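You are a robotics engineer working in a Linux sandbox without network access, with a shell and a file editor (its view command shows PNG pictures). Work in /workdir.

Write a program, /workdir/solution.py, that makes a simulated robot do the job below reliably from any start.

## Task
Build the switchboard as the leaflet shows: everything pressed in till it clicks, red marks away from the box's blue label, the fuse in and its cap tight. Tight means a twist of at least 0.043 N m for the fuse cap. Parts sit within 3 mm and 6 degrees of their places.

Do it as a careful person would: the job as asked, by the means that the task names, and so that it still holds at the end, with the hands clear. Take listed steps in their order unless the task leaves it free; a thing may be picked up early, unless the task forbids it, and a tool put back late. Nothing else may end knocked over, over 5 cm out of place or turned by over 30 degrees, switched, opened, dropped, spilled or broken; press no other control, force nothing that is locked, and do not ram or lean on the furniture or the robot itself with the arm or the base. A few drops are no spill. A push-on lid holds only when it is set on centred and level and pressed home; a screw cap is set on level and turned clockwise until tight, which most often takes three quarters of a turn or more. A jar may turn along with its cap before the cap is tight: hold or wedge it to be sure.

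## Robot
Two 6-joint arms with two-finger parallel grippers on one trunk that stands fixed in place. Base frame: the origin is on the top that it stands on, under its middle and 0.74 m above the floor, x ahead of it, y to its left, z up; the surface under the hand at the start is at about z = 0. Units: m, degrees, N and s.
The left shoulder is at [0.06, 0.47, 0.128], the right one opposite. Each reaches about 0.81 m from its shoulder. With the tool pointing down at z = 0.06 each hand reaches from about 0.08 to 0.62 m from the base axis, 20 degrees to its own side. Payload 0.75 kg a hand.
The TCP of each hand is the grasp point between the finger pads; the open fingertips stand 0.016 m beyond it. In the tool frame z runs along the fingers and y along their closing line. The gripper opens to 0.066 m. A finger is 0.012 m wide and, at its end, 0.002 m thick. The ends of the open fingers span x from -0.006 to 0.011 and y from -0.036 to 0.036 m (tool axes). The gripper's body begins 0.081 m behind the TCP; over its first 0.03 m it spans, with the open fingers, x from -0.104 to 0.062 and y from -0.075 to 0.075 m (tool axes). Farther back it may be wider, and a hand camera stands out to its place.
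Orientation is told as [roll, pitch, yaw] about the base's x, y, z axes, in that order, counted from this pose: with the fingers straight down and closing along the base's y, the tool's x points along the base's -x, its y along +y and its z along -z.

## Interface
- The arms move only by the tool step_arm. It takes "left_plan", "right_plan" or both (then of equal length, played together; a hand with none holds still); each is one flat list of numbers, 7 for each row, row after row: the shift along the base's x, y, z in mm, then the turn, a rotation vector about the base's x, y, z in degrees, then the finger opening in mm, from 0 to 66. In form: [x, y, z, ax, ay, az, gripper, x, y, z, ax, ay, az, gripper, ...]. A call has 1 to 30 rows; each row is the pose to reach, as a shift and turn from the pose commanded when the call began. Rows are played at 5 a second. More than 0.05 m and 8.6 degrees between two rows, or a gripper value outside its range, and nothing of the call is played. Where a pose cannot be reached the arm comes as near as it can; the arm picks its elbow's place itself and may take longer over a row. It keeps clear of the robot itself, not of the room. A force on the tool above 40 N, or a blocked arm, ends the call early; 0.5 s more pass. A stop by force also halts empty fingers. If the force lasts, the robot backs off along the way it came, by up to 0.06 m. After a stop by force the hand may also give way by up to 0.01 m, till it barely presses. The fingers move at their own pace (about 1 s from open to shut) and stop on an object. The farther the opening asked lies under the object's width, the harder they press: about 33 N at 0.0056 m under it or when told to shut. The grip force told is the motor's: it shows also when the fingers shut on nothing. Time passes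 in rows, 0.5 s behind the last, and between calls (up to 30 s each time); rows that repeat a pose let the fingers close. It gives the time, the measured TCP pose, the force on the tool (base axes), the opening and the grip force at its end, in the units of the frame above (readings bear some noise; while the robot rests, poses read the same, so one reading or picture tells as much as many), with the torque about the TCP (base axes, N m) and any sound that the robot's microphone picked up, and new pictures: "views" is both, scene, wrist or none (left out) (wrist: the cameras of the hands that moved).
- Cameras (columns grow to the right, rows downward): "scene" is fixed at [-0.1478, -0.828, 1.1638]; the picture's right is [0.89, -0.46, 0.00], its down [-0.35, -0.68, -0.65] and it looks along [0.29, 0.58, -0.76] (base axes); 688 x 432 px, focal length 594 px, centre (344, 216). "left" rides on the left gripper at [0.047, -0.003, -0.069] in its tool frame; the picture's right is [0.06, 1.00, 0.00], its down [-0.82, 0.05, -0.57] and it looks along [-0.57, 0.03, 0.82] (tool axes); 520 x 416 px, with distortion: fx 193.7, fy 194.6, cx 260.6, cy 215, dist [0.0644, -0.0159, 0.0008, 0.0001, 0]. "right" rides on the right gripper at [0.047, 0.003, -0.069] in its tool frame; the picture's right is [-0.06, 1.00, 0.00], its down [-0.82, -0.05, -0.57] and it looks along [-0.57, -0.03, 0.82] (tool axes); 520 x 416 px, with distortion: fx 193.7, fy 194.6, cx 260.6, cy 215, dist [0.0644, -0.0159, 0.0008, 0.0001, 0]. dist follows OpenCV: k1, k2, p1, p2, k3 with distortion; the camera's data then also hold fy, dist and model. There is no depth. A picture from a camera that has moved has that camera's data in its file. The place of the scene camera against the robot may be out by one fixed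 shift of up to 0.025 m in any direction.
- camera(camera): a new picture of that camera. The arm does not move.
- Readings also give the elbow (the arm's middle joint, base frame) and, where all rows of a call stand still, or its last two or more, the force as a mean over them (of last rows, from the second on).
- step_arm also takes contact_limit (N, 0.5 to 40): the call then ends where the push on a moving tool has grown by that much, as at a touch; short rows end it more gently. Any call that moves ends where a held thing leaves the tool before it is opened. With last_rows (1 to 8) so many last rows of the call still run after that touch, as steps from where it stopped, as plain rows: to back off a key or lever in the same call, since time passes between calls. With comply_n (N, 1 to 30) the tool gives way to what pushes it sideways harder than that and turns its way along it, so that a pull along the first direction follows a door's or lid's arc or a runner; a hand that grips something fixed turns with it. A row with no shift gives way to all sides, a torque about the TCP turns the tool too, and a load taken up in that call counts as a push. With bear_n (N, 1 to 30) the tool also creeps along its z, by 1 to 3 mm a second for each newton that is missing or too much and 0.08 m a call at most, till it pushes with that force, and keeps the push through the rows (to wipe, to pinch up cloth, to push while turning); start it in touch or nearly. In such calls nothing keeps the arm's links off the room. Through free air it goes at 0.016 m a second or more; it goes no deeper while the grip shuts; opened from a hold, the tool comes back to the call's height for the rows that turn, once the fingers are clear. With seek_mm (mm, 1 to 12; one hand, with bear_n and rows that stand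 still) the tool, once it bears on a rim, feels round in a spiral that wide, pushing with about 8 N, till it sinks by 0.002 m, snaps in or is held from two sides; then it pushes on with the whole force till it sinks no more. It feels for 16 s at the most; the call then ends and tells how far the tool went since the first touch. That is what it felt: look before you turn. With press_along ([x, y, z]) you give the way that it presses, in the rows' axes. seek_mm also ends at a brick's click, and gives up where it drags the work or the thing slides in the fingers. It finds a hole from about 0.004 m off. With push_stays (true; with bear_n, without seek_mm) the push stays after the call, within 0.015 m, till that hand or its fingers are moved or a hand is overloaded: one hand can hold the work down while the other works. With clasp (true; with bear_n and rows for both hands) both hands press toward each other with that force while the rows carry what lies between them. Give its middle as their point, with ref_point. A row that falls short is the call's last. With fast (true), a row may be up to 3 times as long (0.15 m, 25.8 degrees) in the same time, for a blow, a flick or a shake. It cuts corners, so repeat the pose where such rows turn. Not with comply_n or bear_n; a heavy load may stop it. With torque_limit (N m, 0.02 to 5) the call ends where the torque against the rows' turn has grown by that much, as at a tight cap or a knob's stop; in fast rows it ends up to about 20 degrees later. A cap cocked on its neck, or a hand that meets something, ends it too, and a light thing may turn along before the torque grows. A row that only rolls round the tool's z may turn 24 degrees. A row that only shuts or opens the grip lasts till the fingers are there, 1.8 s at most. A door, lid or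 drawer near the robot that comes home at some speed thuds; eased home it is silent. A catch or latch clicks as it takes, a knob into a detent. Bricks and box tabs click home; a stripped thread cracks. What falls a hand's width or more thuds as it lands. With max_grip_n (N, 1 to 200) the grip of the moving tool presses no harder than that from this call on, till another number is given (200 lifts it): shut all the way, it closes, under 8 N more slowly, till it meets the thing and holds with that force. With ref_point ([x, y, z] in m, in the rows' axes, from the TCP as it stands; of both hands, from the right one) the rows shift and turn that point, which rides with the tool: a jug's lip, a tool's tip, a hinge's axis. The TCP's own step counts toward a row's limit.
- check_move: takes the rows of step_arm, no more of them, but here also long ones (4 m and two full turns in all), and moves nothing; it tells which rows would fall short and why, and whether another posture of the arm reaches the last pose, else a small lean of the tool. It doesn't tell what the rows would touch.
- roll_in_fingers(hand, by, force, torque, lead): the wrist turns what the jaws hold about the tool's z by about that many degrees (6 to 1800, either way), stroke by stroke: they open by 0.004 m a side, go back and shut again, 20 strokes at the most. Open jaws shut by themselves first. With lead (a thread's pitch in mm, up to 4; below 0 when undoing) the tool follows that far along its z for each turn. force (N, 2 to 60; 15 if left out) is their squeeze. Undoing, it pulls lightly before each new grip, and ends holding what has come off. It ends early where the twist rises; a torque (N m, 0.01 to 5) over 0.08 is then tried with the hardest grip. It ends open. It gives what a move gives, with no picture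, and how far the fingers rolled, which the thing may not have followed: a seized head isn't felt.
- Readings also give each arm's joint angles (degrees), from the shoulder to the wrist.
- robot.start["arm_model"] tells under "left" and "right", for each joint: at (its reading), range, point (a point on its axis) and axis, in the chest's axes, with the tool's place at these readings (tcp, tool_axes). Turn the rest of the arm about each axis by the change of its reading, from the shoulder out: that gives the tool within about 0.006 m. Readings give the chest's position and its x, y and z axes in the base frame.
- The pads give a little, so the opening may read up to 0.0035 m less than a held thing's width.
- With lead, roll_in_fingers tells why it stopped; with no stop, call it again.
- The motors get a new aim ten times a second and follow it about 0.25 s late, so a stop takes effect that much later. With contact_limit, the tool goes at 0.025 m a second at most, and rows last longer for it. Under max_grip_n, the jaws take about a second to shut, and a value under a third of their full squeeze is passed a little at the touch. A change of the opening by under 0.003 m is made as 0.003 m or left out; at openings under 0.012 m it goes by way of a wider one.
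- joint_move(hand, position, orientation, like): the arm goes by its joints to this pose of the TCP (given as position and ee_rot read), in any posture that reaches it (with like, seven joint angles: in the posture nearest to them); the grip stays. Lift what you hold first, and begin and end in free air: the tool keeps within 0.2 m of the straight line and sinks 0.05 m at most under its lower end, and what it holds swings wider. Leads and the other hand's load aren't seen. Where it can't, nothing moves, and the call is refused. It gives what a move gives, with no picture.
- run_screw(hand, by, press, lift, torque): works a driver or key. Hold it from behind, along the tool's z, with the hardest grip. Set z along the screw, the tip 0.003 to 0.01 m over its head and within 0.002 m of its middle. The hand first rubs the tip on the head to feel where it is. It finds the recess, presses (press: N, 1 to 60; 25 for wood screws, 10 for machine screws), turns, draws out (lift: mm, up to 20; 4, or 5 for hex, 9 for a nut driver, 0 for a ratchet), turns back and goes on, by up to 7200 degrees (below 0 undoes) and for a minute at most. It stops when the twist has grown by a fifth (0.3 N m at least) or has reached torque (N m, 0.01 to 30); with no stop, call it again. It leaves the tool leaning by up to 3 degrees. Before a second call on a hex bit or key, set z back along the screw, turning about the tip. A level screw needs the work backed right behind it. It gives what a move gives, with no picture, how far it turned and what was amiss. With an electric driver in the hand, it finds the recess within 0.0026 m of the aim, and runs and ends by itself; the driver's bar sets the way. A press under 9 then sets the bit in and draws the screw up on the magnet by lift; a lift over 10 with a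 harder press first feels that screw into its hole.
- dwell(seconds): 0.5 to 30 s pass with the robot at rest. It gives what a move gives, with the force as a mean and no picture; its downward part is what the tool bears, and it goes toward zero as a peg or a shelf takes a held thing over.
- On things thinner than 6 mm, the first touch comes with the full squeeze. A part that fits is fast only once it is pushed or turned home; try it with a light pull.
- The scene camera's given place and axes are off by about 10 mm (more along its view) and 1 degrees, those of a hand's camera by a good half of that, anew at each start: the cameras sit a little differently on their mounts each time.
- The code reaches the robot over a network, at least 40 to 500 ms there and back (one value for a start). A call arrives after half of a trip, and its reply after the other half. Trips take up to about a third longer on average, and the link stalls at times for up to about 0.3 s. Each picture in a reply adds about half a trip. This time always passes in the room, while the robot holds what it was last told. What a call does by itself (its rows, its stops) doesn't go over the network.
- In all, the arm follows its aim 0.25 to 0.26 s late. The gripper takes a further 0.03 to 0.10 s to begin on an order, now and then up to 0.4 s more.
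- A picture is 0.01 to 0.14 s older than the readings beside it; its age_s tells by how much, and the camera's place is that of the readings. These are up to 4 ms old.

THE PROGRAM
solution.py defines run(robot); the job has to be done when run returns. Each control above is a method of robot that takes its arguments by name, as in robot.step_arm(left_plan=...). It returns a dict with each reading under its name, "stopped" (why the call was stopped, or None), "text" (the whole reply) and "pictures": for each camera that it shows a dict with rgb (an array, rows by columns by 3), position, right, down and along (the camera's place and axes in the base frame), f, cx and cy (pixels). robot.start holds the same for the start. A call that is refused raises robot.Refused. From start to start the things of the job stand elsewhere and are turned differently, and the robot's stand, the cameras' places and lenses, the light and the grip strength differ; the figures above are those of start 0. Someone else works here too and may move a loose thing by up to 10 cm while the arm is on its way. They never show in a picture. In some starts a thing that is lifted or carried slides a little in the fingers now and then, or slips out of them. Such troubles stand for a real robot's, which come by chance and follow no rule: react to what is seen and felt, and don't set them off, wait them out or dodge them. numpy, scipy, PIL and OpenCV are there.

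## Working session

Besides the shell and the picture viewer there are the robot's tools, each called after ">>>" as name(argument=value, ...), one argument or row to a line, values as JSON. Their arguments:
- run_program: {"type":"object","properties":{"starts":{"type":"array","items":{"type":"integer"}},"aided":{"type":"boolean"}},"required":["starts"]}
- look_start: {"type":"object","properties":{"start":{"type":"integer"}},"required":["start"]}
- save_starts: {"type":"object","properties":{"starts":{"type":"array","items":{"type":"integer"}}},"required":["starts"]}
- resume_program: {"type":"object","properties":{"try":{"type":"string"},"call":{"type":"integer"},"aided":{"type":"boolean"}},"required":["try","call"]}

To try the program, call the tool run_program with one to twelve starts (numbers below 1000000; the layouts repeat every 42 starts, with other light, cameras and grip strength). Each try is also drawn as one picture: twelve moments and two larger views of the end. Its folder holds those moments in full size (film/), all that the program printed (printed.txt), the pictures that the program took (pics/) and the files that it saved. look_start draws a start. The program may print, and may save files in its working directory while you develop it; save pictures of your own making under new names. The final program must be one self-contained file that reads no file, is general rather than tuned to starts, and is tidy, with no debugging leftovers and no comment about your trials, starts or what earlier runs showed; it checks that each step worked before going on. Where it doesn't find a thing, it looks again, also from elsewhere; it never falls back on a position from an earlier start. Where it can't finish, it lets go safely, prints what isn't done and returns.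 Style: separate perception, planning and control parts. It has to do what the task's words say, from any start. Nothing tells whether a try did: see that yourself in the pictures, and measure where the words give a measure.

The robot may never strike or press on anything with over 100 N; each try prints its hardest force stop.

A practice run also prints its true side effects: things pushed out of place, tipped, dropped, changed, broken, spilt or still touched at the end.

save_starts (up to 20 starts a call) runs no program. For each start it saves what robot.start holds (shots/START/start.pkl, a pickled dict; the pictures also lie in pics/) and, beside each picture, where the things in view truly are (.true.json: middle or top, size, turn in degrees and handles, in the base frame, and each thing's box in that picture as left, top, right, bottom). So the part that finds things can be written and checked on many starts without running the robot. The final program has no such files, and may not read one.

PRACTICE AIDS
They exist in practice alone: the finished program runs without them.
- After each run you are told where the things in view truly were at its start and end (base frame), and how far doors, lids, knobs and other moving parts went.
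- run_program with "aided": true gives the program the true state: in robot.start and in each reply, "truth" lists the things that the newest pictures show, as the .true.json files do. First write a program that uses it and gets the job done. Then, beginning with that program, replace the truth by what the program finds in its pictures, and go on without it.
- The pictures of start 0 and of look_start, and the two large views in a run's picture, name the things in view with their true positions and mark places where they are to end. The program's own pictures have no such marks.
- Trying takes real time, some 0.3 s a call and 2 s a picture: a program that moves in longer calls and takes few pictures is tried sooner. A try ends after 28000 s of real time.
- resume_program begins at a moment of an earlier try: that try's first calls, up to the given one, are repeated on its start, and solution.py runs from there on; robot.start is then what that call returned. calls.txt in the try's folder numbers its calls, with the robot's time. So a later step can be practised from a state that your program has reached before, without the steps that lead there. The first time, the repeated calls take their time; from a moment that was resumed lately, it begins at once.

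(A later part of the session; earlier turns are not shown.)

```bash
cd /workdir; cat src/35_world.py
```

```text
# ======================================================================================================
# Perception: the map of the things, and the arms' errors
# ======================================================================================================

def spread(shifts, turns):
    """A covariance from standard deviations in mm and degrees."""
    return np.diag(np.r_[np.broadcast_to(shifts, 3), np.broadcast_to(turns, 3) * DEG] ** 2.0)


def turned(covariance, rotation):
    """A covariance in its parent's axes, told in those of a frame that is turned so."""
    both_parts = np.kron(np.eye(2), rotation[:3, :3].T)
    return both_parts @ covariance @ both_parts.T


# An arm's errors: its joints' zeros, the flex of joints 2 to 5, the pose of its base and that of its hand.
ARM_DOUBT = np.r_[np.array([1.2, 1.2, 1, 2.2, 2.2, 3, 0.12, 0.12, 0.4, 0.4]) * DEG,
                  5, 5, 4, np.full(3, 0.9 * DEG), 0.8, 0.5, 0.8, np.full(3, 0.3 * DEG)]
ARM_DRIFT = np.r_[np.array([0.01, 0.01, 0.01, 0.02, 0.02, 0.02]) * DEG, np.zeros(4), 0.05, 0.05, 0.05, np.zeros(9)]
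HAND_OFFSET = np.array([0.9, 0, 0.6, 0, -0.2 * DEG, 0])
PICTURE_NOISE = spread(0.15, 0.07)

# Kinds that share an outline, and into how many turns about its axis such a part fits it.
LOOKALIKES = {kind: (kinds, turns) for kinds, turns in ((NARROW, 2), (WIDE, 4), (('knob',), 18), (('box',), 2))
              for kind in kinds}
# What a patch of colour may be: its classes, its height, its least and greatest area, and the kinds.
CLUES = [((WHITE,), 22, 110, 4200, ('fuse holder', 'socket')), ((WARM,), 10, 500, 3800, ('frame', 'block')),
         ((DARK, SLATE, RED), 12, 170, 1300, ('knob', 'fuse cap')), ((WHITE,), 4, 50, 330, ('fuse',))]


class Thing:
    """A part. Its pose is told from its parent: the table (None), another thing, or a hand."""

    def __init__(self, kind, cells):
        self.kind, self.cells = kind, cells
        self.pose, self.parent, self.sightings, self.seen_in = np.eye(4), None, 0, None
        kinds, turns = LOOKALIKES.get(kind, ((kind,), 1))
        self.kinds, self.votes = kinds, np.zeros((len(kinds), turns))

    @property
    def shape(self):
        return SHAPES[self.kind]

    @property
    def kind_margin(self):
        best = np.sort(self.votes.max(1))
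        return best[-1] - best[-2] if len(best) > 1 else np.inf

    @property
    def turn_margin(self):
        votes = self.votes[self.kinds.index(self.kind)]
        return np.inf if self.shape.turns > 1 else votes[0] - votes[len(votes) // 4 or 1:len(votes) * 3 // 4 + 1].max()


class World:
    """One Kalman filter over the arms' errors and the things' poses, fed by the hand cameras."""

    def __init__(self):
        count = len(ARM_DOUBT)
        self.errors = {hand: np.r_[np.zeros(count - 6), HAND_OFFSET] for hand in HANDS}
        self.arm_cells = {hand: np.arange(count) + count * k for k, hand in enumerate(HANDS)}
        self.covariance = np.diag(np.tile(ARM_DOUBT, 2) ** 2)
        self.mounts, self.things, self.box = dict(CAMERA_MOUNT), [], None

    def hand_pose(self, hand, joints, errors=None):
        """Where the hand truly is at these joint readings."""
        errors = self.errors[hand] if errors is None else errors
        flex = np.zeros(errors.shape[:-1] + (6,))
        flex[..., 1:5] = errors[..., 6:10]
        pose = chain(hand, joints + errors[..., :6] + flex * gravity_load(hand, joints))[0]
        return self._base(hand, errors) @ pose @ twist(errors[..., 16:])

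    def joints_for(self, hand, poses):
        """The joint readings at which the hand is truly at these poses."""
        errors = self.errors[hand]
        joints = solve_joints(hand, inverse(self._base(hand, errors)) @ poses @ inverse(twist(errors[16:]))) - errors[:6]
        return joints - np.r_[0, errors[6:10], 0] * gravity_load(hand, joints)

    @staticmethod
    def _base(hand, errors):
        return shift(SHOULDER[hand]) @ twist(errors[..., 10:16]) @ shift(-SHOULDER[hand])

    def camera(self, view):
        return self.hand_pose(view.hand, view.joints) @ self.mounts[view.hand]

    def pose_of(self, thing):
        """The pose on the table of a thing that isn't held."""
        return thing.pose if thing.parent is None else self.pose_of(thing.parent) @ thing.pose

    def standing(self):
        return [thing for thing in self.things if thing.parent not in HANDS]

    def add(self, kind, pose, covariance=None, parent=None):
        taken = {thing.cells[0] for thing in self.things}
        first = next(cell for cell in itertools.count(2 * len(ARM_DOUBT), 6) if cell not in taken)
        self.covariance = np.pad(self.covariance, (0, max(0, first + 6 - len(self.covariance))))
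        thing = Thing(kind, np.arange(first, first + 6))
        self.things.append(thing)
        self.put(thing, pose, covariance, parent)
        return thing

    def put(self, thing, pose, covariance=None, parent=None):
        """Starts a thing's pose anew. The covariance is in the parent's axes; by default it lies on the table."""
        if covariance is None:
            covariance = spread((25, 25, 0.25), (0.4, 0.4, 25))
        thing.pose, thing.parent = pose, parent
        self.covariance[thing.cells] = self.covariance[:, thing.cells] = 0
        self.loosen(thing, covariance)

    def loosen(self, thing, covariance):
        free = np.r_[np.ones(5), 1 if thing.shape.turns < 12 else 0.01]
        self.covariance[np.ix_(thing.cells, thing.cells)] += turned(covariance, thing.pose) * np.outer(free, free)

    def remove(self, thing):
        self.things = [other for other in self.things if thing not in (other, other.parent)]

    def forget_certainty(self):
        """Keeps the estimates but not the trust in them, so that the first pictures can be weighed again."""
        self.covariance[:] = 0
        for cells in self.arm_cells.values():
            self.covariance[cells, cells] = ARM_DOUBT ** 2
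        self.put(self.box, self.box.pose, spread((25, 25, 0.05), (0.03, 0.03, 10)))

    def in_camera(self, view, thing):
        if thing.parent == view.hand:
            return inverse(self.mounts[view.hand]) @ thing.pose
        return inverse(self.camera(view)) @ self.pose_of(thing)

    def scene(self, view, without=()):
        """The things as (shape, pose in the camera's frame) pairs."""
        back = inverse(self.camera(view))
        return [(thing.shape, self.in_camera(view, thing) if thing.parent == view.hand else back @ self.pose_of(thing))
                for thing in self.things if thing not in without and thing.parent in (view.hand, None, *self.things)]

    def _sensitivity(self, view, thing, seen):
        """How a thing's pose in the camera's frame goes with the filter's state, and the noise beside that."""
        slope = np.zeros((6, len(self.covariance)))
        slope[:, thing.cells] = np.eye(6)
        distance = norm(apply(seen, thing.shape.middle))
        blur, sight = distance / view.focal[0], unit(apply(seen, thing.shape.middle)) @ seen[:3, :3]
        noise = spread(0.05 + 0.15 * blur, (0.04 + 0.25 * blur) / thing.shape.radius / DEG)
        noise[:3, :3] += np.outer(sight, sight) * (0.25 * blur * distance / thing.shape.radius) ** 2
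        if thing.parent not in HANDS:
            if thing.parent is not None:
                slope[:, thing.parent.cells] = adjoint(inverse(thing.pose))
            errors = self.errors[view.hand]
            nudged = self.hand_pose(view.hand, view.joints, errors + 1e-5 * np.eye(len(errors)))
            moves = untwist(inverse(self.hand_pose(view.hand, view.joints)) @ nudged).T / 1e-5
            lever = adjoint(inverse(self.mounts[view.hand] @ seen))
            slope[:, self.arm_cells[view.hand]] = -lever @ moves
            noise += lever @ PICTURE_NOISE @ lever.T
        return slope, noise

    def _correct(self, view, thing, fit):
        expected = self.in_camera(view, thing)
        slope, noise = self._sensitivity(view, thing, expected)
        shared = self.covariance @ slope.T
        gain = np.linalg.inv(np.eye(6) + fit.information @ (slope @ shared + noise))
        change = shared @ gain @ (fit.information @ untwist(inverse(expected) @ fit.pose) + fit.pull)
        self.covariance -= shared @ gain @ fit.information @ shared.T
        self.covariance = (self.covariance + self.covariance.T) / 2
        for hand, cells in self.arm_cells.items():
            self.errors[hand] = self.errors[hand] + change[cells]
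        for other in self.things:
            other.pose = other.pose @ twist(change[other.cells])
        thing.sightings, thing.seen_in = thing.sightings + 1, view

    def _vote(self, view, thing, fit, others):
        """Weighs the kinds and turns that a thing may have, and takes over the best."""
        turns = thing.votes.shape[1]
        if thing.votes.size == 1 or min(thing.kind_margin, thing.turn_margin) > 150:
            return
        spins = planar(0, 0, np.arange(turns) * 2 * np.pi / turns)
        variants = [(SHAPES[kind], fit.pose @ spin) for kind in thing.kinds for spin in spins]
        thing.votes += variant_support(view, variants, others).reshape(thing.votes.shape)
        now = thing.votes[thing.kinds.index(thing.kind), 0]
        kind, spin = np.unravel_index(thing.votes.argmax(), thing.votes.shape)
        if thing.votes.max() > now + 0.5 and thing.parent is None:
            thing.kind, thing.votes = thing.kinds[kind], np.roll(thing.votes, -spin, 1)
            thing.pose = thing.pose @ spins[spin]
            change = adjoint(inverse(spins[spin]))
            self.covariance[thing.cells] = change @ self.covariance[thing.cells]
            self.covariance[:, thing.cells] = self.covariance[:, thing.cells] @ change.T
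            return spins[spin]

    def measure(self, view, thing, guess=None, search=None):
        """Fits a thing where it is expected, or at a guess. Where that holds, the filter learns from it."""
        others, up = self.scene(view, [thing]), self.camera(view)[2, :3]
        if guess is None:
            guess = self.in_camera(view, thing)
        if search is None:
            slope, noise = self._sensitivity(view, thing, guess)
            search = slope @ self.covariance @ slope.T + 2 * noise
        fit = EdgeFit(view, thing.shape, guess, search, others, up)
        if fit.score > 0.3:
            spin = self._vote(view, thing, fit, others) if thing.parent is None else None
            if spin is not None:
                nearby = turned(spread(1, (1, 1, 8 if thing.kind == 'knob' else 1)), np.eye(3))
                fit = EdgeFit(view, thing.shape, fit.pose @ spin, nearby, others, up)
        likeness = Likeness(view, thing.shape, fit.pose, others)
        found = fit.score > 0.45 and likeness.inside > 0.2 and fit.score + likeness.inside > 1.15 and fit.length > 25
        note('   measure', thing.kind, found, 'score', fit.score, 'len', int(fit.length), 'in', likeness.inside, 'shown', likeness.shown, 'd', untwist(inverse(self.in_camera(view, thing)) @ fit.pose) / [1, 1, 1, DEG, DEG, DEG]) if VERBOSE or not found else 0  #D
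        if found:
            self._correct(view, thing, fit)
        return found

    def prepare(self, view):
        view.hide_fingers(self.mounts[view.hand])
        cells = self.arm_cells[view.hand]
        self.covariance[cells, cells] += ARM_DRIFT ** 2

    def sweep(self, view, reach=420, thorough=False):
        """Checks all loose things in a picture, drops those that are gone and adds those that are new."""
        doubted = []
        for thing in sorted(self.things, key=lambda thing: -thing.shape.radius):
            if thing.parent is not None or thing not in self.things:
                continue
            seen = self.in_camera(view, thing)
            if norm(seen[:3, 3]) > reach + 2 * thing.shape.radius or seen[2, 3] < 0:
                continue
            likeness = Likeness(view, thing.shape, seen, self.scene(view, [thing]))
            if likeness.shown > (0.25 if thing.shape.radius > 60 else 0.7) and not self.measure(view, thing):
                if thing is not self.box and likeness.bare > 0.55:
                    note('  gone', thing.kind, thing.pose[:3, 3])  #D
                    self.remove(thing)
                elif thing is not self.box:
                    doubted.append(thing)
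        self.discover(view, doubted, reach, thorough)

    def unexplained(self, view, without=()):
        """The pixels' classes, with -1 where a known thing or a finger shows."""
        mask = np.zeros(view.labels.shape, np.uint8)
        for shape, pose in self.scene(view, without):
            for corners in shape.solids:
                corners = apply(pose, corners)
                if corners[:, 2].min() > 10:
                    cv2.fillConvexPoly(mask, cv2.convexHull(np.rint(view.project(corners)).astype(np.int32)), 1)
        return np.where((cv2.dilate(mask, np.ones((5, 5), np.uint8)) > 0) | view.hidden, -1, view.labels)

    def patches(self, view, labels, classes, height, reach):
        """The patches of these classes on the table: each one's middle, area and share of table round it."""
        camera = self.camera(view)
        mask = cv2.morphologyEx(np.isin(labels, classes).astype(np.uint8), cv2.MORPH_OPEN, np.ones((2, 2), np.uint8))
        numbers = ndimage.label(mask)[0]
        for number, area in enumerate(ndimage.find_objects(numbers), 1):
            area = tuple(slice(max(part.start - 6, 0), part.stop + 6) for part in area)
            patch = numbers[area] == number
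            if patch.sum() < 25:
                continue
            rays = view.rays(np.argwhere(patch)[:, ::-1] + (area[1].start, area[0].start)) @ camera[:3, :3].T
            depth = (camera[2, 3] - height) / np.maximum(-rays[:, 2], 0.05)
            middle = np.average(camera[:3, 3] + rays * depth[:, None], axis=0, weights=depth ** 3)
            ring = labels[area][ndimage.binary_dilation(patch, iterations=5) & ~patch]
            distance = norm(middle - camera[:3, 3])
            if distance < min(reach, 2.2 * (camera[2, 3] - height)) and -90 < middle[0] < 740:
                yield middle, (depth ** 3).sum() / (camera[2, 3] - height) / view.focal.prod(), np.mean(ring <= TABLE)

    def discover(self, view, doubted, reach, thorough):
        labels = self.unexplained(view, doubted)
        for classes, height, least, most, kinds in CLUES[:None if thorough else -1]:
            for seed, area, free in list(self.patches(view, labels, classes, height, reach)):
                if not least < area < most or free < 0.25 or min(norm(seed[:2] - base) - r for base, r in FEET) < 0:
                    continue
                camera = self.camera(view)
                options = [match_template(view, labels, camera, SHAPES[kind], rest, seed, 8 + SHAPES[kind].radius / 2)
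                           + (kind,) for kind in kinds for rest in likely_rests(kind, thorough)]
                options.sort(key=lambda option: -option[0])
                for worth, pose, kind in options[:2]:
                    if worth > max(0.5 * least, 0.75 * options[0][0]) and self._adopt(view, kind, pose, doubted):
                        labels = self.unexplained(view, doubted)
                        break

    def _adopt(self, view, kind, pose, doubted):
        """Takes a guessed thing into the map if its edges and colours bear it out."""
        camera, shape, others = self.camera(view), SHAPES[kind], self.scene(view, doubted)
        search = turned(spread((2.5, 2.5, 1.5), (0.7, 0.7, 170 / shape.radius)), pose)
        fit = EdgeFit(view, shape, inverse(camera) @ pose, search, others, camera[2, :3])
        likeness = Likeness(view, shape, fit.pose, others)
        middle = apply(camera @ fit.pose, shape.middle)
        clashes = [thing for thing in self.standing() if thing.kind != 'frame' != kind
                   and thing.shape.distance(apply(inverse(self.pose_of(thing)), middle)) < 3
                   or thing.kind == 'frame' == kind and norm(self.pose_of(thing)[:3, 3] - middle) < 40]
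        good = (fit.score > 0.5 and likeness.inside > 0.55 and fit.score + likeness.inside > 1.3
                and likeness.around > 0.6 and likeness.shown > (0.55 if kind == 'frame' else 0.85))
        note('  adopt?', kind, good, middle.round(), 'score', fit.score, 'in', likeness.inside, 'around', likeness.around, 'shown', likeness.shown, len(clashes)) if VERBOSE or good else 0  #D
        if not good or any(thing not in doubted for thing in clashes):
            return False
        for thing in clashes:
            self.remove(thing)
        thing = self.add(kind, pose)
        if not self.measure(view, thing, fit.pose, search / 4):
            self.remove(thing)
            return False
        return True

    def find_box(self, view):
        """The best fit of the box to the greatest patch of its plate's colour, as (worth, pose), or None."""
        labels = np.where(view.hidden, -1, view.labels)
        patches = [patch for patch in self.patches(view, labels, (SLATE,), PLATE_TOP, 600)
                   if 4000 < patch[1] < 35000 and 60 < patch[0][0] < 600]
        if patches:
            seed = max(patches, key=lambda patch: patch[1])[0]
            return match_template(view, labels, self.camera(view), SHAPES['box'], np.eye(4), seed, 50)

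    def fix_box(self, view, pose):
        """Fits the box from a rough pose in this picture. Neighbouring fits are tried, as its slots repeat."""
        camera, shape = self.camera(view), SHAPES['box']
        others = self.scene(view, [thing for thing in self.things if self.box in (thing, thing.parent)])
        search = spread((5, 5, 8), (3, 3, 3))
        fits = [EdgeFit(view, shape, inverse(camera) @ pose @ planar(x, 0, yaw), search, others, camera[2, :3])
                for x, yaw in ((0, 0), (-12, 0), (12, 0), (0, np.pi))[:3 if self.box else 4]]
        best = max(fits, key=lambda fit: fit.score)
        note('  fix_box', [round(float(f.score), 2) for f in fits])  #D
        if best.score < 0.55:
            return False
        if self.box is None:
            flat = camera @ best.pose
            self.box = self.add('box', planar(*flat[:2, 3], heading(flat[:, 0])), spread((40, 40, 0.05), (0.03, 0.03, 15)))
        return self.measure(view, self.box, best.pose, spread(1, 0.5))


FEET = [(np.zeros(2), 55)] + [(SHOULDER[hand][:2], 100) for hand in HANDS]


def likely_rests(kind, thorough):
    """The ways of resting that look different: those in which parts are laid out, or all."""
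    rests = SHAPES[kind].rests
    if kind == 'fuse':
        return rests[1:]
    if len(rests) == 6:
        return [rests[k] for k in ((0, 1, 3, 5) if thorough else (0, 1) if kind in NARROW else (0,))]
    return rests[:2 if thorough else 1]


def learn_world(world, views):
    """Finds the box, learns the arms' errors from it, and then maps the other things."""
    for view in views:
        world.prepare(view)
    guesses = [(*guess, view) for view in views for guess in [world.find_box(view)] if guess]
    guesses.sort(key=lambda guess: -guess[0])
    good = []
    for worth, pose, view in guesses:
        if world.box is not None:
            if sum(other.hand == view.hand for other in good) > 1:
                pose = world.box.pose
            else:
                pose = world.find_box(view)[1]
                pose = pose @ planar(0, 0, np.pi * (pose[:3, 0] @ world.box.pose[:3, 0] < 0))
                if norm(pose[:3, 3] - world.box.pose[:3, 3]) > 110 or pose[:3, 0] @ world.box.pose[:3, 0] < 0.9:
                    continue
        if worth > 6000 and world.fix_box(view, pose):
            good.append(view)
    if {view.hand for view in good} != set(HANDS):
        return False
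    seen = [world.in_camera(view, world.box) for view in good]
    world.forget_certainty()
    for view, guess in zip(good, seen):
        world.measure(view, world.box, guess, spread(2, 1))
    return True
```

```bash
cd /workdir; cat src/40_planning.py
```

```text
# ======================================================================================================
# Planning
# ======================================================================================================

HOVER, JAW_ROOM = 40.0, 14.0
LEAFLET_SLOPE = 1.42


class Grips:
    """Ways to pinch a part: the tool's poses in the part's frame, the widths, and what speaks against each.

    A pinch is its middle, the closing line, the width, how far the tips reach past the middle, and its cost.
    """

    def __init__(self, pinches):
        poses, widths, costs = [], [], []
        for middle, closing, width, depth, cost in pinches:
            first = X if abs(closing[2]) > 0.9 else -Z
            for across in (closing, -closing):
                along = turn(np.arange(48)[:, None] * 7.5 * DEG * across) @ first
                if middle[2] < 15 and 38 < width < 39:
                    along = along[along[:, 2] > -0.1]
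                rotation = np.stack([np.cross(across, along), np.broadcast_to(across, along.shape), along], -1)
                poses += list(rigid(rotation, middle + depth * along) @ shift(-TIP))
                widths += [width] * len(along)
                costs += [cost] * len(along)
        self.poses, self.widths, self.costs = np.array(poses), np.array(widths), np.array(costs)


def module_pinches(kind):
    half, top = SHAPES[kind].high[0], min(SHAPES[kind].high[2], 34)
    pinches = [((0, 0, 26.5), Y, 45, 6, 0), ((0, 0, 26.5), X, 2 * half, 3.5, 1), ((0, 0, 11), Y, 38.2, 6, 2)]
    pinches += [((0, y, 26.5), X, 2 * half, 3.5, 5) for y in both(17)]
    if kind in WIDE:
        return pinches + [((x, 0, 26.5), Y, 45, 5, 5) for x in both(17)]
    return pinches + [((0, y, top / 2), Z, top, 5, 4 + abs(y) / 5) for y in (0, -14, 14)]


def round_pinches(height, width, depth):
    return [((0, 0, height), turn(angle * DEG * Z) @ X, width, depth, 0) for angle in range(0, 180, 15)]


GRIPS = {kind: Grips(module_pinches(kind)) for kind in NARROW + WIDE}
GRIPS.update({
    'frame': Grips([((x, 0, height), Y, 58.6, depth, abs(x) / 20 + cost) for x in (0, -25, 25, -50, 50)
                    for height, depth, cost in ((5, 2.8, 0), (6, 1.5, 1))]),
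    'knob': Grips(round_pinches(9, 24.8, 4.5)), 'fuse cap': Grips(round_pinches(11, 19, 5)),
    'fuse': Grips(round_pinches(26, 6, 2))})

POKES = Grips(round_pinches(0, 0, 0)).poses
POKES = POKES[POKES[:, 2, 2] < -0.7]


def hand_outline():
    """Points on a hand, with how they spread as the jaws open, the room they want and the least they need."""
    points, spreads = [], []
    for back in (0, 5, 11, 19, 30, 44, 60, 78):
        for x in np.linspace(TIP_REAR[0] + EDGE_REAR[0] * back, TIP_FRONT[0] + EDGE_FRONT[0] * back, 2 + back // 25):
            for y in (0, JAW_ROOM / 2 + 2 + EDGE_FRONT[1] * back):
                points += [(x, side * y, TIP[2] - back) for side in both(1)]
                spreads += both(0.5)
    body = lattice(np.linspace(-104, 62, 9), np.linspace(-75, 75, 9), (-81, -115))
    rim = (np.abs(body[:, 0] + 21) > 82) | (np.abs(body[:, 1]) > 74)
    body = body[rim | ((body[:, 2] > -90) & (np.arange(len(body)) % 4 == 0))]
    points = np.concatenate([points, body, lattice([64], (-22, 0, 22), [-57]), rod(45, (-150, -190, -230), sides=8)])
    spreads = np.pad(spreads, (0, len(points) - len(spreads)))
    back = np.minimum(TIP[2] - points[:, 2], 96)
    return points, spreads, 3.5 + 0.25 * back, 0.7 + 0.04 * back


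OUTLINE, OUTLINE_SPREAD, ROOM_WANTED, ROOM_NEEDED = hand_outline()


class Relief:
    """How high the unknown things on the table may be, from the lines of sight that end on the bare table."""

    CELL, CORNER, SIZE = 8.0, np.array([-240.0, -840, 0]), (145, 211, 46)
    LEVELS = np.array([0, 8, 16, 28, 40, 56, 72, 96, 120, 152, 184, 224, 264, 304])

    def __init__(self):
        self.places = lattice(*[np.arange(count) for count in self.SIZE[:2]]) * self.CELL + self.CORNER[:2]
        self.heights = np.full(len(self.places), 330.0)
        self.bare = np.zeros(len(self.places), bool)
        self.distances, self.sides = np.full(self.SIZE, 100.0), (-500, 500)

    def carve(self, view, camera):
        table = cv2.erode((view.labels == TABLE).astype(np.uint8), np.ones((4, 4), np.uint8)).astype(np.int8)
        near = norm(self.places - camera[:2, 3]) < 2.2 * camera[2, 3]
        for level in self.LEVELS[self.LEVELS < camera[2, 3] - 20]:
            cells = np.flatnonzero(near & (self.heights > level))
            points = np.c_[self.places[cells], np.full(len(cells), level)]
            steep = norm(points[:, :2] - camera[:2, 3]) < 3 * (camera[2, 3] - level)
            free = cells[steep & (view.label_at(apply(inverse(camera), points), table) == 1)]
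            self.heights[free], self.bare[free] = level, self.bare[free] | (level == 0)

    def update(self, world):
        """Leaves out what is known by its shape, and what lies beside the table, and works out the distances."""
        flat, grid = np.pad(self.places, ((0, 0), (0, 1))), self.SIZE[:2]
        for thing in world.standing():
            pose = world.pose_of(thing)
            gaps = thing.shape.distance(apply(inverse(pose), flat + apply(pose, thing.shape.middle)[2] * Z))
            self.heights[gaps < 20], self.bare[gaps < 8] = 0, True
        for middle, radius in FEET:
            self.heights[norm(self.places - middle) < radius + 25] = 0
        heights = ndimage.grey_opening(self.heights.reshape(grid), (2, 2))
        bare, ahead = ndimage.binary_opening(self.bare.reshape(grid)), self.places[:, 0].reshape(grid)
        covered = ~bare & (ndimage.uniform_filter1d(1.0 * bare, 15, axis=0, origin=-7) < 0.2) & (ahead > 400)
        foot = ndimage.median_filter(np.where(covered, ahead, np.inf).min(0), 5)
        heights = np.where(ahead >= foot, np.minimum(LEAFLET_SLOPE * (ahead - foot + self.CELL), 330), heights)
        sides = np.flatnonzero(bare.sum(0) > 25)
        self.sides = sides[[0, -1]] * self.CELL + self.CORNER[1]
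        heights[:, :sides[0] + 3] = heights[:, sides[-1] - 2:] = heights[ahead < FEET[1][0][0]] = 0
        solid = np.arange(self.SIZE[2]) * self.CELL < heights[..., None]
        self.distances = ndimage.distance_transform_edt(~solid) * self.CELL

    def distance(self, points):
        cells = np.clip(np.rint((points - self.CORNER) / self.CELL).astype(int), 0, np.array(self.SIZE) - 1)
        return self.distances[cells[..., 0], cells[..., 1], cells[..., 2]]


class Carry:
    """One carry of a part: with which hand and grip, and to where."""

    def __init__(self, hand, grip, width, target, final, cost):
        self.hand, self.grip, self.width, self.target, self.final, self.cost = hand, grip, width, target, final, cost


class Planner:
    """Chooses grips, places to set things down, viewpoints, and the ways between."""

    def __init__(self, world):
        self.world, self.relief = world, Relief()

    def gaps(self, points, without=(), horizon=30):
        """How far points are from the things and the robot's own posts, up to a horizon."""
        flat = points.reshape(-1, 3)
        gaps = np.minimum(self.relief.distance(flat), horizon)
        x, y, z = np.array(flat.T, np.float32)
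        for middle, radius in POSTS:
            near = np.flatnonzero((x < middle[0] + radius + horizon) & (np.abs(y - middle[1]) < radius + horizon))
            gaps[near] = np.minimum(gaps[near], norm(flat[near, :2] - middle) - radius)
        low = np.flatnonzero(z < 80 + horizon)
        x, y, z = x[low], y[low], z[low]
        for thing in self.world.standing():
            if thing not in without:
                pose = self.world.pose_of(thing)
                corners = apply(pose, thing.shape.corners)
                least, most = (corners.min(0) - horizon).tolist(), (corners.max(0) + horizon).tolist()
                near = low[(x > least[0]) & (x < most[0]) & (y > least[1]) & (y < most[1]) & (z < most[2])]
                gaps[near] = np.minimum(gaps[near], thing.shape.distance(apply(inverse(pose), flat[near])))
        return gaps.reshape(points.shape[:-1])

    def crowding(self, poses, widths, without=()):
        """For hand poses, how much room is lacking: 0 with all that is wanted, 1 with just what is needed."""
        points = apply(poses, OUTLINE) + (np.reshape(widths, (-1, 1)) * OUTLINE_SPREAD)[..., None] * poses[:, None, :3, 1]
        crowding = ((ROOM_WANTED - points[..., 2]) / (ROOM_WANTED - ROOM_NEEDED)).max(1, initial=0)
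        fit = crowding <= 1
        lack = (ROOM_WANTED - self.gaps(points[fit], without)) / (ROOM_WANTED - ROOM_NEEDED)
        crowding[fit] = np.maximum(crowding[fit], lack.max(1, initial=0))
        return crowding

    def room_cost(self, poses, widths, without=()):
        crowding = self.crowding(poses, widths, without)
        return np.where(crowding > 1, np.inf, 5 * crowding ** 2)

    def posture_cost(self, hand, poses):
        """Grows toward the end of the arm's reach, the joints' stops and the straight wrist."""
        joints = self.world.joints_for(hand, poses) / DEG
        spare = np.minimum(joints - JOINT_RANGE[:, 0] / DEG, JOINT_RANGE[:, 1] / DEG - joints).min(-1)
        lack = np.stack([(18 - spare) / 13, (50 - joints[..., 2]) / 26, (35 - joints[..., 4]) / 22]).clip(0)
        return np.where(lack.max(0) > 1, np.inf, 3 * (lack ** 2).sum(0))

    def staging_places(self, thing):
        """Free spots on the table, spread over each arm's side and the ground that both can reach."""
        spots = lattice(np.arange(120, 521, 20), np.arange(-500, 501, 20), [12])
        room = np.min([self.gaps(spots, [thing], 90), *((spots[:, 1:2] - self.relief.sides) * (1, -1) - 40).T], 0)
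        reach = np.array([norm(spots[:, :2] - SHOULDER[hand][:2]) for hand in HANDS])
        chosen = []
        for wish, count in ((-np.maximum(reach.max(0) - 560, 0), 8), (-np.abs(reach[0] - 380) / 4, 6),
                            (-np.abs(reach[1] - 380) / 4, 6)):
            worth = np.where(room > 25, room + 0.6 * wish, -np.inf)
            for _ in range(count):
                for spot in chosen:
                    worth[norm(spots - spot) < 50] = -np.inf
                if np.isfinite(worth.max()):
                    chosen.append(spots[worth.argmax()])
        return chosen

    def staging_poses(self, thing):
        """Groups of poses to set a part down in: upright, or as it rests now, or on the way between."""
        rests = thing.shape.rests
        if thing.parent in HANDS:
            useful = range(min(len(rests), 3))
        else:
            now = np.argmax([rest[2, :3] @ self.world.pose_of(thing)[2, :3] for rest in rests])
            useful = {0, now, *((1, 2) if now == 5 else (1,) if now == 2 and len(rests) == 3 else ())}
        if thing.kind == 'fuse':
            useful = [1]
        yaws = np.arange(0, 360, 30) * DEG
        return [planar(x, y, yaws) @ rests[k] for x, y, _ in self.staging_places(thing) for k in useful]

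    def next_carry(self, thing, goals, goal_costs, allowed, width=None, host=None):
        """The first of the cheapest series of carries that brings a part to one of the goals, or None.

        Without goals it is to stand upright anywhere. A held part, of this width, keeps its grip for now.
        """
        grips, held = GRIPS[thing.kind], thing.parent in HANDS
        tools, widths, grip_costs = grips.poses, grips.widths, grips.costs
        if held:
            tools, widths = np.concatenate([tools, [inverse(thing.pose)]]), np.r_[widths, width]
            grip_costs = np.r_[grip_costs, np.inf]
        groups = [np.eye(4)[None] if held else self.world.pose_of(thing)[None], np.reshape(goals, (-1, 4, 4))]
        groups += self.staging_poses(thing)
        places, group = np.concatenate(groups), np.repeat(np.arange(len(groups)), [len(g) for g in groups])
        lean = np.arccos(np.clip(-places[:, 2, :3] @ tools[:, :3, 2].T, -1, 1))
        level = np.abs(places[:, 2, :3] @ tools[:, :3, 1].T) < np.where(np.isfinite(grip_costs), 0.15, 0.5)
        place, tool = np.nonzero((lean < 56 * DEG) & level & (group >= held)[:, None])
        poses = places[place] @ tools[tool]
        cost = np.full((len(places), 2, len(tools)), np.inf, np.float32)
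        for side, hand in enumerate(HANDS):
            within = norm(poses[:, :3, 3] - HAND_LENGTH * poses[:, :3, 2] - SHOULDER[hand]) < 625
            cost[place[within], side, tool[within]] = (
                self.posture_cost(hand, shift(HOVER * Z) @ poses[within])
                + (lean[place, tool] / DEG / np.where(group[place] == 1, 13, 45))[within] ** 2)
        ends = np.full(len(places), np.inf)
        ends[group == 1] = goal_costs
        if not len(goals):
            ends[(group > 1) & (places[:, 2, 2] > 0.99)] = 0
        checked, asked = set(), set()
        while True:
            steps, total = self._cheapest_carries(cost, ends, grip_costs, HANDS.index(thing.parent) if held else None)
            if not steps:
                return None
            unchecked = {group[index] for index, _, _ in steps} - checked
            for number in unchecked:
                members = np.flatnonzero(group == number)
                index, tool = np.nonzero(np.isfinite(cost[members]).any(1))
                cost[members[index], :, tool] += self.room_cost(places[members[index]] @ tools[tool], widths[tool], [thing, host])[:, None]
                if number > 1:
                    points = apply(places[members], thing.shape.points[::6])
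                    room = self.gaps(points, [thing]).min(1)
                    cost[members] += np.where(room < 8, np.inf, (np.maximum(30 - room, 0) / 12) ** 2)[:, None, None]
            checked |= unchecked
            if unchecked:
                continue
            for index, side, tool in set(steps) - asked:
                asked.add((index, side, tool))
                if not allowed(HANDS[side], places[index] @ tools[tool], widths[tool]):
                    cost[index, side, tool] = np.inf
            if all(np.isfinite(cost[step]) for step in steps):
                index, side, tool = steps[0 if held else 1]
                note('  plan', thing.kind, total, [(HANDS[s][0], int(group[i]), int(lean[i, t] / DEG), round(float(cost[i, s, t]), 1)) for i, s, t in steps], len(checked), len(asked))  #D
                return Carry(HANDS[side], tools[tool], widths[tool], places[index], group[index] == 1, total)

    @staticmethod
    def _cheapest_carries(cost, ends, grip_costs, holder):
        """The takings and settings down, as (place, hand, grip), of the best way from place 0 or from a hand."""
        stages, to_go = [], ends
        for _ in range(4):
            arrive = cost + to_go[:, None, None].astype(np.float32)
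            onward = arrive.min(0)
            stages.append((to_go, arrive.argmin(0), onward + grip_costs + 6))
            better = np.minimum(ends, (cost + stages[-1][2].astype(np.float32)).min((1, 2)))
            if np.allclose(better, to_go):
                break
            to_go = better
        _, target, onward = stages[-1]
        if holder is None:
            steps, place, total = [], 0, (cost[0] + onward).min()
        else:
            place = target[holder, -1]
            steps, total = [(place, holder, cost.shape[2] - 1)], cost[place, holder, -1] + stages[-1][0][place]
            stages.pop()
        if not np.isfinite(total):
            return [], total
        for _, target, onward in stages[::-1]:
            if np.isinf(ends[place]):
                side, tool = np.unravel_index((cost[place] + onward).argmin(), onward.shape)
                steps += [(place, side, tool), (target[side, tool], side, tool)]
                place = target[side, tool]
        return steps, total

    def poke(self, point, without, hands=HANDS):
        """The hand and pose in which the shut fingertips bear best on a point from above."""
        poses = shift(point) @ POKES
        lean = np.arccos(np.clip(-poses[:, 2, 2], -1, 1))
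        cost = (lean / (12 * DEG)) ** 2 + self.room_cost(poses, -JAW_ROOM, without)
        costs = np.array([cost + self.posture_cost(hand, shift(HOVER * Z) @ poses) + 2 * (hand != hands[0]) for hand in hands])
        side, best = np.unravel_index(costs.argmin(), costs.shape)
        if np.isinf(costs.min()):
            raise Trouble('a place to press is out of reach')
        return hands[side], poses[best]

    def viewpoint(self, point, facing=Z, distances=(150, 200, 260), tried=(), hands=HANDS, without=()):
        """The hand and pose from which a point is seen best, squarely to a face and unlike before; or None."""
        azimuth, height, distance, aside = lattice(np.arange(0, 360, 15) * DEG, np.array([30, 42, 55, 70, 85]) * DEG,
                                                   distances, np.array([0, 15, 28]) * DEG).T
        toward = np.c_[np.cos(azimuth) * np.cos(height), np.sin(azimuth) * np.cos(height), np.sin(height)]
        right = np.c_[-np.sin(azimuth), np.cos(azimuth), 0 * azimuth]
        along = (turn(-aside[:, None] * right) @ -toward[..., None])[..., 0]
        cameras = rigid(np.stack([right, np.cross(along, right), along], -1), point + distance[:, None] * toward)
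        cost = aside - 3 * np.log(np.maximum(toward @ facing - 0.15, 1e-4) * (150 / distance) ** 2)
        for before in tried:
            cost += 6 * np.maximum(1 - norm(cameras[:, :3, 3] - before) / 90, 0)
        scene = [(thing.shape, shift(-point) @ self.world.pose_of(thing)) for thing in self.world.standing() if thing not in without]
        cost += 8 * np.isfinite(render(scene, toward)[0])
        options = []
        for hand in hands:
            poses = cameras @ inverse(self.world.mounts[hand])
            total = cost + self.posture_cost(hand, poses)
            best = np.argsort(total)[:300]
            total = total[best] + 2 * self.room_cost(shift(-15 * Z) @ poses[best], OPEN - JAW_ROOM)
            options.append((total.min(), hand, poses[best[total.argmin()]]))
        total, hand, pose = min(options, key=lambda option: option[0])
        return (hand, pose) if total < 18 else None

    def route(self, hand, joints, goal, width, load=None):
        """A path of joint angles to a pose, straight or over a higher or nearer way, whichever is clearer."""
        world, options = self.world, []
        start, end = world.hand_pose(hand, joints), world.joints_for(hand, goal)
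        for height, reach in ((0, 700), (100, 595), (150, 590), (220, 570), (220, 440), (300, 540), (300, 420)):
            corners = [joints, end]
            if height:
                corners[1:1] = [world.joints_for(hand, raised(hand, pose, height, reach)) for pose in (start, goal)]
            path = np.concatenate([joint_steps(a, b) for a, b in zip(corners, corners[1:])])
            poses = np.array([world.hand_pose(hand, angles) for angles in path])
            crowding = self.crowding(poses, width)
            low = apply(poses, TIP[None])
            if load is not None:
                low = apply(poses @ load.pose, load.shape.points[::10])
            gaps = np.minimum(self.gaps(low), low[..., 2]).min(1)
            crowding = np.maximum(crowding, (28 - gaps) / 22)
            options.append((len(path) / 30 + (crowding ** 2).sum() + 50 * np.maximum(crowding - 0.9, 0).sum(), path))
        note('  route', [round(float(o[0]), 1) for o in options]) if min(o[0] for o in options) > 5 else 0  #D
        return min(options, key=lambda option: option[0])[1]


POSTS = [(FEET[0][0], 40)] + [(SHOULDER[hand][:2], 70) for hand in HANDS]


def raised(hand, pose, height, reach):
    """A pose lifted to a height, and drawn in till the wrist is within a reach of the shoulder."""
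    pose = shift(max(height - pose[2, 3], 0) * Z) @ pose
    wrist = pose[:3, 3] - HAND_LENGTH * pose[:3, 2] - SHOULDER[hand]
    allowed = np.sqrt(max(reach ** 2 - wrist[2] ** 2, 200 ** 2))
    return shift(min(allowed / norm(wrist[:2]) - 1, 0) * wrist * (1, 1, 0)) @ pose


def joint_steps(first, last):
    count = int((np.abs(last - first) / (np.array([3, 3, 4, 7, 5, 7]) * DEG)).max()) + 1
    return first + (last - first) * np.arange(1, count + 1)[:, None] / count


def radial_pose(hand, azimuth, reach, height, lean=0):
    """The hand pointing down, its camera toward the shoulder. The azimuth counts toward the other arm."""
    return (shift(SHOULDER[hand] * (1, 1, 0)) @ planar(0, 0, -SIDE[hand] * azimuth * DEG)
            @ rigid(turn(-lean * DEG * Y) @ DOWN, (reach, 0, height)))


def survey_poses(hand):
    outer = hand == 'right'
    for reach, height, lean, azimuths in ((200, 270, -20, (-25, 35, 95)[not outer:]), (300, 270, 0, (85, 50, 15, -20)[:3 + outer]),
                                          (410, 250, 0, (-25, 5, 40, 75)[not outer:]), (470, 240, 20, (62, 40, 17, -5)[:3 + outer])):
        for azimuth in azimuths:
            yield radial_pose(hand, azimuth, reach, height, lean)
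```

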